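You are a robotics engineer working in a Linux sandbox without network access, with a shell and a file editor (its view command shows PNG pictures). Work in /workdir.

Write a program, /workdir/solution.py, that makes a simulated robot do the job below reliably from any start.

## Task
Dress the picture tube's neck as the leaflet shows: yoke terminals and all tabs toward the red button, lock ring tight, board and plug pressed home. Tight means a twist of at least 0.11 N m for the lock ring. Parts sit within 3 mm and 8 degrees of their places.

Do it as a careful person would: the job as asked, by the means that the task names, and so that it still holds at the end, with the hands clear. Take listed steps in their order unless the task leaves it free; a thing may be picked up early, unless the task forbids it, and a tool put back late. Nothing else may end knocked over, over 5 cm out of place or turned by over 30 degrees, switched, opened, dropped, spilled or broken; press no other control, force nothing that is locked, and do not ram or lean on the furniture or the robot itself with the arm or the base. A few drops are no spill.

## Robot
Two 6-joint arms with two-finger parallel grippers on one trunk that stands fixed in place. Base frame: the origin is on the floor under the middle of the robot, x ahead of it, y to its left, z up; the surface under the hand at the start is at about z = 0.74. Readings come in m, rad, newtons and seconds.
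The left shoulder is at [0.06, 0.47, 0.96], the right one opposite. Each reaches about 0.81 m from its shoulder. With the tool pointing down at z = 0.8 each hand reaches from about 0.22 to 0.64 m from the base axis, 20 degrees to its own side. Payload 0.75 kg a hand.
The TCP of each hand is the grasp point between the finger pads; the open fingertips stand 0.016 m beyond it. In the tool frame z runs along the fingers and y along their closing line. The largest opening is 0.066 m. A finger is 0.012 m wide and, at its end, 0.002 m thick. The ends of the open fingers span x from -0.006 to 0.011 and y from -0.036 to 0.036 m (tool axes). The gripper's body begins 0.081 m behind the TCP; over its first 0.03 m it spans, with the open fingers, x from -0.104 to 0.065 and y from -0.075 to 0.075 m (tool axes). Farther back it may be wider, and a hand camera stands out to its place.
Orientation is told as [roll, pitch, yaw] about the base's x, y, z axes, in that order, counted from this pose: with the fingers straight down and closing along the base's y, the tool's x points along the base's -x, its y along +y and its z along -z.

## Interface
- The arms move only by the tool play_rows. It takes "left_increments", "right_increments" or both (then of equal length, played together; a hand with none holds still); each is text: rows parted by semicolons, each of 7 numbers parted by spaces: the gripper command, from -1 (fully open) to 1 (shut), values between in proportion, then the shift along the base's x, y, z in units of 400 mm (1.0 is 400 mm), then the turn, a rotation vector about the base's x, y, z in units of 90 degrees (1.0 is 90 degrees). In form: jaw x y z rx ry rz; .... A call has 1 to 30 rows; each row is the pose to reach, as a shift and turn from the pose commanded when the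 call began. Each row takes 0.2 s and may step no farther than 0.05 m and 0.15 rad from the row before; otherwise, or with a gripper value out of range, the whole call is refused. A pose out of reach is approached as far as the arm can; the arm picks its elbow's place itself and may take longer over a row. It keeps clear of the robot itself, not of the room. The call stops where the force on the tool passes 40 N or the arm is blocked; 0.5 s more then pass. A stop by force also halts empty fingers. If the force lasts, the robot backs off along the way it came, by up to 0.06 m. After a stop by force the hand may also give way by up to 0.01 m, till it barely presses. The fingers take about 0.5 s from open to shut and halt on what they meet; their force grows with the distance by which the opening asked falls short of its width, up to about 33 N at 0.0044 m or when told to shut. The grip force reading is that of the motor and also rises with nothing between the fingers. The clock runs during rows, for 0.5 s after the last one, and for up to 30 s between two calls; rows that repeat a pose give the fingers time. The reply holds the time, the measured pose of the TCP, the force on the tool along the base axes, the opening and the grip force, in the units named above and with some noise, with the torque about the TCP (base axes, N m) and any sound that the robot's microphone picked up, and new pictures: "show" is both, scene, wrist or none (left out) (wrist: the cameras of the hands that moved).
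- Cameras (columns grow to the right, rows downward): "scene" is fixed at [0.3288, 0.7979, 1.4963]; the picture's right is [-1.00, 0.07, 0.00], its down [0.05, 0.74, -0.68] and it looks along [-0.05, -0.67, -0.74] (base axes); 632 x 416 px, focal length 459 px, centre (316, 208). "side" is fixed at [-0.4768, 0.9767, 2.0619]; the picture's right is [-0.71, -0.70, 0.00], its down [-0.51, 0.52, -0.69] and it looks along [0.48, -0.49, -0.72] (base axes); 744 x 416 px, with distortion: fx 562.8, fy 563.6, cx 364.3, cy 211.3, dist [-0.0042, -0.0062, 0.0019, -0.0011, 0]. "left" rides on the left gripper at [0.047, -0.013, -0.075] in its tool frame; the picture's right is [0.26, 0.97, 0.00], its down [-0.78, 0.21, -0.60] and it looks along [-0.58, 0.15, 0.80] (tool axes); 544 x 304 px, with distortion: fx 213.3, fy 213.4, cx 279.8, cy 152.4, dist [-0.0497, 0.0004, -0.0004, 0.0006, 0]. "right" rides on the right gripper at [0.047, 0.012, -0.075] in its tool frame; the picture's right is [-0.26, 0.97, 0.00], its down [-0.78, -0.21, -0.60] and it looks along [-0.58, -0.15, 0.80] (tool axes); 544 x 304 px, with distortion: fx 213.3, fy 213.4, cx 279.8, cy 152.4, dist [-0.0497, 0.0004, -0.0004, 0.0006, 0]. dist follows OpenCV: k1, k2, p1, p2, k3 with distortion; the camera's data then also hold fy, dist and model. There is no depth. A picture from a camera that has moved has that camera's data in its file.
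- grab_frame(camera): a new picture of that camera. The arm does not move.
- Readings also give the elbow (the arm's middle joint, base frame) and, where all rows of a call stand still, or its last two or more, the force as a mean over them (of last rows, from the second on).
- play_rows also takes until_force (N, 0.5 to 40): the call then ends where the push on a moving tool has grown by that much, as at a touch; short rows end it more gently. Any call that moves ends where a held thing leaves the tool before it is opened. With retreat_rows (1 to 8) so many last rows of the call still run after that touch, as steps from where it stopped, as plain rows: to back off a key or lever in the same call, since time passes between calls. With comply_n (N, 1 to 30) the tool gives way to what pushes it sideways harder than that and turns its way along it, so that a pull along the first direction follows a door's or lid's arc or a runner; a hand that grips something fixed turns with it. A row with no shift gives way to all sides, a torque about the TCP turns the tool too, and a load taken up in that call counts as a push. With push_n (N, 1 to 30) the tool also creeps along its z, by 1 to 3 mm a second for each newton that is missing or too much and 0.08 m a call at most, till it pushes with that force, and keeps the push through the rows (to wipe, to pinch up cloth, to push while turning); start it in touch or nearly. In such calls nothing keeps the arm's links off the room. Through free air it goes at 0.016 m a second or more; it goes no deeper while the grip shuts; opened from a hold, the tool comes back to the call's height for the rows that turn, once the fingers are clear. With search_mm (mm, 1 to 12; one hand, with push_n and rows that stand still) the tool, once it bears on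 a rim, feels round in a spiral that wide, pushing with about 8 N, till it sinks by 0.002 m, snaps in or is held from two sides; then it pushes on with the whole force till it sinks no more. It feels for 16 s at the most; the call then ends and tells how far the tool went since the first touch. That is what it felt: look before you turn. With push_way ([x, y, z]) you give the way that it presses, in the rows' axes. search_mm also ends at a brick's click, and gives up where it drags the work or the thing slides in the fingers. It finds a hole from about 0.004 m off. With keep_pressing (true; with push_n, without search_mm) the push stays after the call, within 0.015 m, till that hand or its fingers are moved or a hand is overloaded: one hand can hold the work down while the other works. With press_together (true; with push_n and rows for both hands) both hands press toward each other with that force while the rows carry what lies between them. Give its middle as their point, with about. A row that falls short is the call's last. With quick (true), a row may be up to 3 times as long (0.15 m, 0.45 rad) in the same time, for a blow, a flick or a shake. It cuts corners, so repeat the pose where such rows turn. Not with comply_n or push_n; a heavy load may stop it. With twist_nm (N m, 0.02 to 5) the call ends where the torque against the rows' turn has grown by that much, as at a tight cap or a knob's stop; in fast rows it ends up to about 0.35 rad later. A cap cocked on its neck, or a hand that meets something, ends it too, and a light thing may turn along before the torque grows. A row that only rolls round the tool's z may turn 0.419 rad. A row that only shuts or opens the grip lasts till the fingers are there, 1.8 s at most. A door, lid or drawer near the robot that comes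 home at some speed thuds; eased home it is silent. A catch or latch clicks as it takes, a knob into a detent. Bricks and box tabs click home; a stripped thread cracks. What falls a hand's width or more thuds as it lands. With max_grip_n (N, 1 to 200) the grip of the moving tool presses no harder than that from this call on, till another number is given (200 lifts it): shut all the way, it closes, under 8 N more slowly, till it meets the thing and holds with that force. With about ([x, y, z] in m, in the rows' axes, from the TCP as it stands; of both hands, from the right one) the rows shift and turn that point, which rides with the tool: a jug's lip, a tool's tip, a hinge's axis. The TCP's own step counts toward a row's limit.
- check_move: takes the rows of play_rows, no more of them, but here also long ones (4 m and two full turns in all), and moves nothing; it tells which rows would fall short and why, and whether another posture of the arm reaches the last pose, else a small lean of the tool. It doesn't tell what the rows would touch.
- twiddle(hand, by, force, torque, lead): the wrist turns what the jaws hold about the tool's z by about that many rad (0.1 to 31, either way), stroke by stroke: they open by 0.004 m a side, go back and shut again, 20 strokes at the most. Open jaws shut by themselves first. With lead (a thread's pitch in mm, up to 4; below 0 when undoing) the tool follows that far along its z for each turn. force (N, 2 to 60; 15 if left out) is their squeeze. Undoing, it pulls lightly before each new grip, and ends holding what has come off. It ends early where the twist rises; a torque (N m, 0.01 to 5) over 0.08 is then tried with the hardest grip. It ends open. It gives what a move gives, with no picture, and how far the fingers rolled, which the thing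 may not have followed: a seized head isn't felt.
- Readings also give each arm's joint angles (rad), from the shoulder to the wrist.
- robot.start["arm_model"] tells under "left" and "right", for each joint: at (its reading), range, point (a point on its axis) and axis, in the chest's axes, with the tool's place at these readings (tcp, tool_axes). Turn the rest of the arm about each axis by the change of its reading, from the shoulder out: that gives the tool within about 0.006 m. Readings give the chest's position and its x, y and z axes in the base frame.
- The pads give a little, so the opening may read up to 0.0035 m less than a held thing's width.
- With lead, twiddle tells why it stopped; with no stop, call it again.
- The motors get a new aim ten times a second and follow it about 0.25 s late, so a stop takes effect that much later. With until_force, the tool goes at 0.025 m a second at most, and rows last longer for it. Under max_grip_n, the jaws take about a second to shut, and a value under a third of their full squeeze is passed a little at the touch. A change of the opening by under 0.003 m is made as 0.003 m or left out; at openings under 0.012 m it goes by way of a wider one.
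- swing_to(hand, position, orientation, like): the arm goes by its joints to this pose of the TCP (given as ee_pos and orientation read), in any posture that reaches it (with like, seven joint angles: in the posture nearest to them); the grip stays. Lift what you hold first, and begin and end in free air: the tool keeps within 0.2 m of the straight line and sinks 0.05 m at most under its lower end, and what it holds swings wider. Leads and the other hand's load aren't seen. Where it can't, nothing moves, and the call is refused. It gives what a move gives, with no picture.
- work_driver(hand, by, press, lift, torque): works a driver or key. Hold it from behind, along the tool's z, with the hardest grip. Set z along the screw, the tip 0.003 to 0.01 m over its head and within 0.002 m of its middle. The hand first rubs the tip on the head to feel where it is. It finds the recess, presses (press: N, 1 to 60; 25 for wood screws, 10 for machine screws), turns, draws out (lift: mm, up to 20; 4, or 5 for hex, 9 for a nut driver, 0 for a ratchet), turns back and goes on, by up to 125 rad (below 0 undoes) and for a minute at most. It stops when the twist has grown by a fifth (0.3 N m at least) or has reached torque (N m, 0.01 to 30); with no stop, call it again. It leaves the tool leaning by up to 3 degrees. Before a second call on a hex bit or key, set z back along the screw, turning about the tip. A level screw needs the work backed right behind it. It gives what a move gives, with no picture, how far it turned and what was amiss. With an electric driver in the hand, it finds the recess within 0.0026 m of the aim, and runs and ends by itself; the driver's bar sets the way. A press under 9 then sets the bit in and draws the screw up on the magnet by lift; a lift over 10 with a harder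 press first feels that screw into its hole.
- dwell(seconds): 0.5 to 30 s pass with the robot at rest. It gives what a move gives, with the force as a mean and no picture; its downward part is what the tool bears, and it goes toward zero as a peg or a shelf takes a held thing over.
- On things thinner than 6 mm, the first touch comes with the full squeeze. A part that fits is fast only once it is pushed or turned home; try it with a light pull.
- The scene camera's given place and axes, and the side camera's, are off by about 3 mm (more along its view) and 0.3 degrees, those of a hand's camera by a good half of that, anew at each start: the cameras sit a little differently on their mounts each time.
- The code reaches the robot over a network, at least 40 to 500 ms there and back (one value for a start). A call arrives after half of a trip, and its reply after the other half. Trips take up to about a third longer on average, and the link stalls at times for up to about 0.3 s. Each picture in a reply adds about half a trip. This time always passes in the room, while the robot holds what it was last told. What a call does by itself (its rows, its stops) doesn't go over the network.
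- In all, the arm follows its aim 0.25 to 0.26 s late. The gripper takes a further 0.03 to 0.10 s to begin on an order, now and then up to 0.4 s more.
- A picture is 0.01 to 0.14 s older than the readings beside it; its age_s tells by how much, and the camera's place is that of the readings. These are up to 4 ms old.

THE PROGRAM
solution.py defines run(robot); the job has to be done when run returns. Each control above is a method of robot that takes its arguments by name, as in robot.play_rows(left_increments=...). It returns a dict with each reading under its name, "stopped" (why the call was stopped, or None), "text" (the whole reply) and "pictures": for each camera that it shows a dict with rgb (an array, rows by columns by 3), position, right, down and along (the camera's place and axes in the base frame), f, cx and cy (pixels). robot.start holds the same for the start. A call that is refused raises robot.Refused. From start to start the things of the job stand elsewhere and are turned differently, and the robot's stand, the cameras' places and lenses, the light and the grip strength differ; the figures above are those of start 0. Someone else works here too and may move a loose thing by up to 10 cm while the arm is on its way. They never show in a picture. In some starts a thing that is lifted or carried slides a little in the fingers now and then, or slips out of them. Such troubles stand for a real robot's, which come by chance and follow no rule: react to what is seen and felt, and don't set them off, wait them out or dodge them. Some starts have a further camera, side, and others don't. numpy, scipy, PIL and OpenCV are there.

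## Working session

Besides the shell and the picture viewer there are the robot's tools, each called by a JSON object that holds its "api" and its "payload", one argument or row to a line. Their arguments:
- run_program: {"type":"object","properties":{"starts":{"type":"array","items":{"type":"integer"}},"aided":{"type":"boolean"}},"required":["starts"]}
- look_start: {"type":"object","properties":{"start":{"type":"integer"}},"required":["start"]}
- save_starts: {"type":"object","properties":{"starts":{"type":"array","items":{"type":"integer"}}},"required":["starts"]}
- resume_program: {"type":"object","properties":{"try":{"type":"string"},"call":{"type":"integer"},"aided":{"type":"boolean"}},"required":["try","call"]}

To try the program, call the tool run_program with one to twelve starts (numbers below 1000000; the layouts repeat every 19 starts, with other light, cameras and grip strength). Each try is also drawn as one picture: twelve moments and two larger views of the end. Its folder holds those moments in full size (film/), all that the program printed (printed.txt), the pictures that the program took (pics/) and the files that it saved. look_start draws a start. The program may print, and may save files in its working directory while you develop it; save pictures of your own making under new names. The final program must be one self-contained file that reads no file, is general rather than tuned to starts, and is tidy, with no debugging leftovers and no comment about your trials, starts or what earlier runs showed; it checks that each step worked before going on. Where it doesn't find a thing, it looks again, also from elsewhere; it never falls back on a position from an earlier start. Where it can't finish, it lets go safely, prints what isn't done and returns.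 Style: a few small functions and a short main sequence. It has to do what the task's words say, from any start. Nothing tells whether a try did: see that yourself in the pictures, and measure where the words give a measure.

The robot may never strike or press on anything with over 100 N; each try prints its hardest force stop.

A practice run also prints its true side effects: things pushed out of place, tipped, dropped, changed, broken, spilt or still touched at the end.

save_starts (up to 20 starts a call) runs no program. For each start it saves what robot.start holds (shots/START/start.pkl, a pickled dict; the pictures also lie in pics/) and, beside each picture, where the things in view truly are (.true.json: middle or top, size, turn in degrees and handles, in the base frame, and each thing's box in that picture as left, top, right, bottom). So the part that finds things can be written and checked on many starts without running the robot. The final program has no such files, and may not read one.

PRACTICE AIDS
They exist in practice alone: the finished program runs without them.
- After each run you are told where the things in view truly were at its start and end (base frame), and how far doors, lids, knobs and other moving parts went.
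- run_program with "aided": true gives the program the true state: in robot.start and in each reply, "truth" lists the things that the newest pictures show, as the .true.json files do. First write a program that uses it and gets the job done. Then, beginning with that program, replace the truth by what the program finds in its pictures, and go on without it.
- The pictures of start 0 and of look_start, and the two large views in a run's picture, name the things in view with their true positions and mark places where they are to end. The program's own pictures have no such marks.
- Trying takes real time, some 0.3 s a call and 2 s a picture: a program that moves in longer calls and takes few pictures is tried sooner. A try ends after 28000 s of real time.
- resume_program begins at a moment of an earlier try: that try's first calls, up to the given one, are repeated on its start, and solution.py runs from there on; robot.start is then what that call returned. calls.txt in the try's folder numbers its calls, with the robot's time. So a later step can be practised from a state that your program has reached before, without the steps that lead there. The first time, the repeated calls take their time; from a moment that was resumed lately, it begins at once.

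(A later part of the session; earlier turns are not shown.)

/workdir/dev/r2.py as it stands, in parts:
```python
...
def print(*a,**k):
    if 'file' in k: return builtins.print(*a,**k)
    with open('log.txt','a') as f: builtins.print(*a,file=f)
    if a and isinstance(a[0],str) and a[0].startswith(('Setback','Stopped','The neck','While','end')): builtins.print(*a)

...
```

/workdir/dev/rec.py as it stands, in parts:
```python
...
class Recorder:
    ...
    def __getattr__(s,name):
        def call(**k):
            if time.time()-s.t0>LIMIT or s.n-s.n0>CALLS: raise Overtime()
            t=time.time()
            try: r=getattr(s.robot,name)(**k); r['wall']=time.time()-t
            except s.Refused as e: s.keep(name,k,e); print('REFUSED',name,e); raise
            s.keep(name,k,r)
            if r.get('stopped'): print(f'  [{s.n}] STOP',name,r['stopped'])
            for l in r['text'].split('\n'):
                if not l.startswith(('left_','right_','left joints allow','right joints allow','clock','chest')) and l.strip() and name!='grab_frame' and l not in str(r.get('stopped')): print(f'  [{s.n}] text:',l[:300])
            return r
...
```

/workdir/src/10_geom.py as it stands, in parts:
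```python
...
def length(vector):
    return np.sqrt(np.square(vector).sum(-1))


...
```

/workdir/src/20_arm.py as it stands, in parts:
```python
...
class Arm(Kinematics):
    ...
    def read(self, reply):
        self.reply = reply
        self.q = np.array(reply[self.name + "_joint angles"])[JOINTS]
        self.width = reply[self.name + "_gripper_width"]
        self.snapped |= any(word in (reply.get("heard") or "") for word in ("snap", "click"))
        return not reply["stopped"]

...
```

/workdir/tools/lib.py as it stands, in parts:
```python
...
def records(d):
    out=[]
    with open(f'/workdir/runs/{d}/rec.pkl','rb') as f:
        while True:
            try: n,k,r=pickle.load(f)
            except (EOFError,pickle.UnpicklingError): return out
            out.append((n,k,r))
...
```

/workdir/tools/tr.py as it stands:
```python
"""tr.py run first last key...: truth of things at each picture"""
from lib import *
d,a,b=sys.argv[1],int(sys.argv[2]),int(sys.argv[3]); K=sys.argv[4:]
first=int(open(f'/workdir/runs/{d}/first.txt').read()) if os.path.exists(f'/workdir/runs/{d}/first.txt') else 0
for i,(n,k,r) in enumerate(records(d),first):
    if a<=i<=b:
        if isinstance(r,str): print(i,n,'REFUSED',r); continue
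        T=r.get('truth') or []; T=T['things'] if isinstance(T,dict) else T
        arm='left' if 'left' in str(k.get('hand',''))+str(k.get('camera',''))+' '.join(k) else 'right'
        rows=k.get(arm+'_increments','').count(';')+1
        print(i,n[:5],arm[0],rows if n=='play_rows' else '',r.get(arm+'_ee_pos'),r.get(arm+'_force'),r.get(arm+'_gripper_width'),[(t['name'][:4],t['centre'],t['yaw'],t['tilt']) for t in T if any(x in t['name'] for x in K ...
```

```bash
cd /workdir; sed -i "s/'clock','chest'))/'clock','chest','stops so far'))/" dev/rec.py; sed -i '/stops so far/d' runs/047*/log.txt; cd tools; cat > wall.py <<'E'
from lib import *
for d in sys.argv[1:]:
    R=[(n,k,r) for n,k,r in records(d)[1:] if isinstance(r,dict)]; out={}
    for n,k,r in R:
        rows=sum(v.count(';')+1 for a,v in k.items() if 'incre' in a); o=out.setdefault(n,[0,0,0]); o[0]+=1; o[1]+=rows; o[2]+=r['wall']
    print(d,{k:np.round(v).tolist() for k,v in out.items()})
    P=np.array([(1,sum(v.count(';')+1 for a,v in k.items() if 'incre' in a),r['wall'],i) for i,(n,k,r) in enumerate(R) if n=='play_rows'])
    for part in np.array_split(P,4): print('   ',np.linalg.lstsq(part[:,:2],part[:,2],rcond=None)[0].round(3).tolist(),end='')
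    print()
E
python3 wall.py 047_start14 047_start0; python3 tr.py 047_start10 84 118 cushion yoke | cut -c1-230
```

```text
047_start14 {'swing_to': [189.0, 0.0, 171.0], 'grab_frame': [206.0, 0.0, 94.0], 'play_rows': [538.0, 3526.0, 848.0]}
    [0.049, 0.175]    [-0.339, 0.27]    [-0.997, 0.475]    [0.375, 0.16]
047_start0 {'swing_to': [235.0, 0.0, 263.0], 'grab_frame': [235.0, 0.0, 121.0], 'play_rows': [576.0, 3928.0, 1038.0]}
    [0.271, 0.148]    [-0.303, 0.277]    [-1.083, 0.518]    [0.79, 0.198]
84 grab_ l  None None None [('rubb', [0.285, 0.16, 0.759], -90.0, 0), ('defl', [0.438, 0.275, 0.791], 66.0, 0)]  
85 play_ l 6 [0.2912, 0.1632, 0.7653] [-2.3, 2.8, 0.6] 0.066 [('rubb', [0.285, 0.16, 0.759], -90.0, 0), ('defl', [0.438, 0.275, 0.791], 66.0, 0)]  
86 play_ l 4 [0.2919, 0.1619, 0.7656] [1.2, -1.7, -1.1] 0.066 [('rubb', [0.285, 0.16, 0.759], -90.0, 0), ('defl', [0.438, 0.275, 0.791], 66.0, 0)]  
87 play_ l 4 [0.2903, 0.1628, 0.7655] [1.8, -0.8, -0.6] 0.066 [('rubb', [0.285, 0.16, 0.759], -90.0, 0), ('defl', [0.438, 0.275, 0.791], 66.0, 0)]  
88 play_ l 3 [0.2911, 0.1619, 0.7655] [1.5, -3.4, 0.5] 0.0484 [('rubb', [0.285, 0.159, 0.759], -90.0, 0), ('defl', [0.438, 0.275, 0.791], 66.0, 0)]  
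89 play_ l 12 [0.2913, 0.1626, 0.8097] [-0.9, 1.2, -1.4] 0.0484 [('rubb', [0.285, 0.16, 0.803], -90.0, 0), ('defl', [0.438, 0.275, 0.791], 66.0, 0)]  
90 grab_ l  None None None [('rubb', [0.285, 0.16, 0.803], -90.0, 0), ('defl', [0.438, 0.275, 0.791], 66.0, 0)]  
91 swing l  [0.3402, 0.0937, 0.9072] [-0.1, -0.8, -3.8] 0.0484 [('rubb', [0.336, 0.091, 0.902], -91.0, 17), ('defl', [0.438, 0.275, 0.791], 66.0, 0)]  
92 swing l  [0.4729, 0.3153, 0.8616] [2.3, -0.4, 2.0] 0.0484 [('rubb', [0.47, 0.316, 0.854], -107.0, 8), ('defl', [0.438, 0.275, 0.791], 66.0, 0)]  
93 swing l  [0.4593, 0.3247, 0.7999] [1.9, 0.7, 3.4] 0.048 [('rubb', [0.456, 0.325, 0.789], -105.0, 4), ('defl', [0.438, 0.271, 0.793], 67.0, 6)]  
94 grab_ l  None None None [('rubb', [0.456, 0.324, 0.788], -105.0, 4), ('defl', [0.438, 0.271, 0.793], 67.0, 6)]  
95 play_ l 7 [0.4632, 0.3261, 0.7829] [-5.3, 6.7, 17.1] 0.0477 [('rubb', [0.46, 0.326, 0.768], -105.0, 4), ('defl', [0.44, 0.269, 0.793], 70.0, 5)]  
96 play_ l 5 [0.4644, 0.3251, 0.7829] [-9.8, 8.6, 21.7] 0.0475 [('rubb', [0.461, 0.325, 0.768], -105.0, 4), ('defl', [0.44, 0.269, 0.793], 70.0, 6)]  
97 play_ l 5 [0.4648, 0.3249, 0.7826] [-7.4, 9.0, 26.3] 0.0473 [('rubb', [0.462, 0.325, 0.767], -105.0, 4), ('defl', [0.441, 0.268, 0.793], 70.0, 6)]  
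98 play_ l 5 [0.4647, 0.3244, 0.7829] [-1.0, 0.6, -0.5] 0.0481 [('rubb', [0.462, 0.325, 0.766], -105.0, 4), ('defl', [0.441, 0.268, 0.793], 70.0, 6)] stopped in row 4 (left hand): the force on the tool passed its limit at 45 N (th
99 swing l  [0.386, 0.1312, 0.8956] [1.9, 0.2, -3.0] 0.048 [('rubb', [0.462, 0.324, 0.751], -105.0, 0), ('defl', [0.408, 0.171, 0.769], -52.0, 101)]  
100 swing l  [0.2811, 0.1608, 0.7952] [0.1, -1.9, 2.8] 0.048 [('rubb', [0.462, 0.324, 0.751], -105.0, 0), ('defl', [0.408, 0.171, 0.769], -52.0, 101)]  
101 grab_ l  None None None [('rubb', [0.462, 0.324, 0.751], -105.0, 0), ('defl', [0.408, 0.171, 0.769], -52.0, 101)]  
102 play_ l 6 [0.2815, 0.1635, 0.7623] [-0.7, 2.5, -0.6] 0.0477 [('rubb', [0.462, 0.324, 0.751], -105.0, 0), ('defl', [0.408, 0.171, 0.769], -52.0, 101)]  
103 play_ l 5 [0.2881, 0.1611, 0.7675] [2.2, -1.1, 0.2] 0.048 [('rubb', [0.462, 0.324, 0.751], -105.0, 0), ('defl', [0.408, 0.171, 0.769], -52.0, 101)]  
104 play_ l 4 [0.2898, 0.1616, 0.7696] [2.1, -1.2, 0.6] 0.048 [('rubb', [0.462, 0.324, 0.751], -105.0, 0), ('defl', [0.408, 0.171, 0.769], -52.0, 101)]  
105 play_ l 4 [0.2896, 0.1619, 0.7702] [-0.5, -1.5, -0.9] 0.048 [('rubb', [0.462, 0.324, 0.751], -105.0, 0), ('defl', [0.408, 0.171, 0.769], -52.0, 101)]  
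106 play_ l 4 [0.2897, 0.1623, 0.7703] [0.5, -0.7, 0.0] 0.048 [('rubb', [0.462, 0.324, 0.751], -105.0, 0), ('defl', [0.408, 0.171, 0.769], -52.0, 101)]  
107 play_ l 4 [0.2903, 0.1641, 0.7713] [0.5, 1.3, 1.1] 0.048 [('rubb', [0.462, 0.324, 0.751], -105.0, 0), ('defl', [0.408, 0.171, 0.769], -52.0, 101)]  
108 play_ l 4 [0.2897, 0.1639, 0.7664] [1.7, -2.5, -3.6] 0.048 [('rubb', [0.462, 0.324, 0.751], -105.0, 0), ('defl', [0.408, 0.171, 0.769], -52.0, 101)]  
109 play_ l 4 [0.2912, 0.1618, 0.7734] [-1.2, 2.5, 1.5] 0.048 [('rubb', [0.462, 0.324, 0.751], -105.0, 0), ('defl', [0.408, 0.171, 0.769], -52.0, 101)]  
110 play_ l 7 [0.2885, 0.1634, 0.7637] [-0.4, 0.4, -1.4] 0.048 [('rubb', [0.462, 0.324, 0.751], -105.0, 0), ('defl', [0.408, 0.171, 0.769], -52.0, 101)]  
111 play_ l 3 [0.2888, 0.1638, 0.7639] [-0.9, 2.1, -1.2] 0.058 [('rubb', [0.462, 0.324, 0.751], -105.0, 0), ('defl', [0.408, 0.171, 0.769], -52.0, 101)]  
112 play_ l 12 [0.2889, 0.1632, 0.8101] [-0.2, -1.4, 0.9] 0.058 [('rubb', [0.462, 0.324, 0.751], -105.0, 0), ('defl', [0.408, 0.171, 0.769], -52.0, 101)]  
113 swing l  [0.2982, 0.16, 0.8096] [3.9, -5.6, -4.4] 0.058 [('rubb', [0.462, 0.324, 0.751], -105.0, 0), ('defl', [0.408, 0.171, 0.769], -52.0, 101)]  
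114 grab_ l  None None None [('rubb', [0.462, 0.324, 0.751], -105.0, 0), ('defl', [0.408, 0.171, 0.769], -52.0, 101)]  
115 swing l  [0.2835, 0.1724, 0.8114] [-1.0, 4.2, 1.3] 0.058 [('rubb', [0.462, 0.324, 0.751], -105.0, 0), ('defl', [0.408, 0.171, 0.769], -52.0, 101)]  
116 grab_ l  None None None [('rubb', [0.462, 0.324, 0.751], -105.0, 0), ('defl', [0.408, 0.171, 0.769], -52.0, 101)]  
117 swing l  [0.2806, 0.1562, 0.8097] [-5.1, 6.4, 0.6] 0.058 [('rubb', [0.462, 0.324, 0.751], -105.0, 0), ('defl', [0.408, 0.171, 0.769], -52.0, 101)]  
118 grab_ l  None None None [('rubb', [0.462, 0.324, 0.751], -105.0, 0), ('defl', [0.408, 0.171, 0.769], -52.0, 101)]  
```

```bash
cd /workdir/tools; cat > jumps.py <<'E'
"""things that moved while no hand was near, and slides in the fingers"""
from lib import *
for d in sys.argv[1:]:
    first=int(open(f'/workdir/runs/{d}/first.txt').read()) if os.path.exists(f'/workdir/runs/{d}/first.txt') else 0
    last={}; hands={}; hist=[]
    for i,(n,k,r) in enumerate(records(d),first):
        if isinstance(r,str): continue
        T=r.get('truth') or []; T=T['things'] if isinstance(T,dict) else T
        prev=dict(hands)
        for a in('left','right'):
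            if a+'_ee_pos' in r: hands[a]=np.array(r[a+'_ee_pos'])
        for nm in {t['name'] for t in T}:
            now=[np.array(t['centre']) for t in T if t['name']==nm]
            if nm in last and len(now)<=2 and 'ring' not in nm[-4:] or nm=='lock ring' and nm in last:
                p,q=last[nm][0],now[0]
                if length(p-q)>.012 and abs(p[2]-q[2])<.012 and min(length(h-p) for h in [*prev.values()])>.05:
                    print(d,i,n,nm,p,'->',q,'hand was %.2f now %.2f'%(min(length(h-p) for h in prev.values()),min(length(h-p) for h in hands.values())),'clock',r.get('clock'))
            last[nm]=now
E
python3 jumps.py 044_start{1,4,7} 047_start{0,5,6,10,12,14}; sed -n '/checkpoint.*cushion/,/checkpoint.*yoke/p' ../runs/047_start0/log.txt | cut -c1-200
```

```text
044_start4 477 play_rows lock ring [0.37 0.04 0.75] -> [0.41 0.07 0.75] hand was 0.06 now 0.03 clock 878.9
047_start0 867 grab_frame spark gap plug [ 0.37 -0.05  0.75] -> [ 0.42 -0.03  0.75] hand was 0.06 now 0.06 clock None
047_start0 868 swing_to spark gap plug [ 0.42 -0.03  0.75] -> [ 0.43 -0.02  0.75] hand was 0.10 now 0.36 clock 1951.6
047_start10 67 swing_to deflection yoke [0.38 0.22 0.79] -> [0.4  0.24 0.79] hand was 0.43 now 0.11 clock 159.6
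047_start10 68 swing_to deflection yoke [0.4  0.24 0.79] -> [0.44 0.28 0.79] hand was 0.15 now 0.14 clock 160.8
047_start10 119 swing_to deflection yoke [0.41 0.17 0.77] -> [0.43 0.24 0.77] hand was 0.13 now 0.17 clock 266.4
== checkpoint 65 cushion cpu 60
cushion left cost 0.82 lean 40 True [ 0.38  0.71  1.72  0.22  1.39 -2.93] cpu 63 99.9
   mark [-0.03 -0.16  0.61 -0.28 -0.87  0.  ] True 0.75
   mark [-0.12 -0.21  0.16  0.03 -0.07  0.  ] True 0.74
   width 0.0482 0.055 1.1 [ 0.27  0.13 -0.35 -0.17  0.13 -0.13]
   cushion [0.12] [ 2.88  1.44  0.    0.   -0.   -0.  ]
Setback: the cushion is not seen in the fingers.
   cushion [0.] [ 0. -0.  0. -0. -0. -0.]
  [93] STOP play_rows stopped in row 3 (left hand): the force on the tool passed its limit at 40 N (the readings are from after the stop); the commanded pose is now the measured one
Setback: the left arm was stopped: stopped in row 3 (left hand): the force on the tool passed its limit at 40 N (the readings are from after the stop); the commanded pose is now the measured one.
   cushion [0.] [ 0.  0.  0. -0. -0.  0.]
   examined cushion [348.04 303.94 756.65] slant 0 [np.float64(0.71), np.float64(0.78), np.float64(0.65)]
Setback: the cushion is not seen in the fingers.
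   examined cushion [348.18 303.9  756.56] slant 0 [np.float64(0.64), np.float64(0.81), np.float64(0.69)]
cushion left cost 0.68 lean 40 True [ 0.93  0.52  2.15 -0.91  0.92  2.52] cpu 206 381.0
   mark [-0.17  0.01 -0.08 -0.05 -0.08  0.  ] True 0.76
   mark [-0.19  0.01 -0.44 -0.2  -0.11 -0.  ] True 0.69
   width 0.0468 0.055 1.7 [-0.76  0.57 -0.15 -0.21 -0.2  -0.04]
   cushion [0.67] [ 0.    1.41  0.   -0.   -0.   -0.  ]
   cushion [0.56] [-1.41  4.22  0.    0.    0.    0.  ]
   miss [-1.65  0.23  1.19  0.13  0.   -0.13] shift [-0.13 -0.44 -0.46]
   cushion [0.55] [-1.41  4.22  0.    0.   -0.    0.  ]
   miss [ 0.63  0.37 -0.96  0.27  0.03 -0.28] shift [-0. -0. -0.]
   down [-0.1   0.49  1.84 -0.03 -0.08  0.1 ] 5.1 [-1.4, 0.5, -0.1]
   shoulder 61 0.0
== checkpoint 159 yoke cpu 212
```

```bash
cd /workdir && ls && wc -l src/*.py
```

```text
__pycache__
dev
old
pics
runs
shots
solution.py
src
start0
tools
v
  123 src/10_geom.py
  170 src/15_shapes.py
  242 src/20_arm.py
  236 src/30_vision.py
  106 src/40_map.py
  222 src/50_bench.py
  210 src/55_ways.py
  277 src/60_hold.py
  172 src/65_seat.py
  197 src/70_finish.py
 1955 total
```

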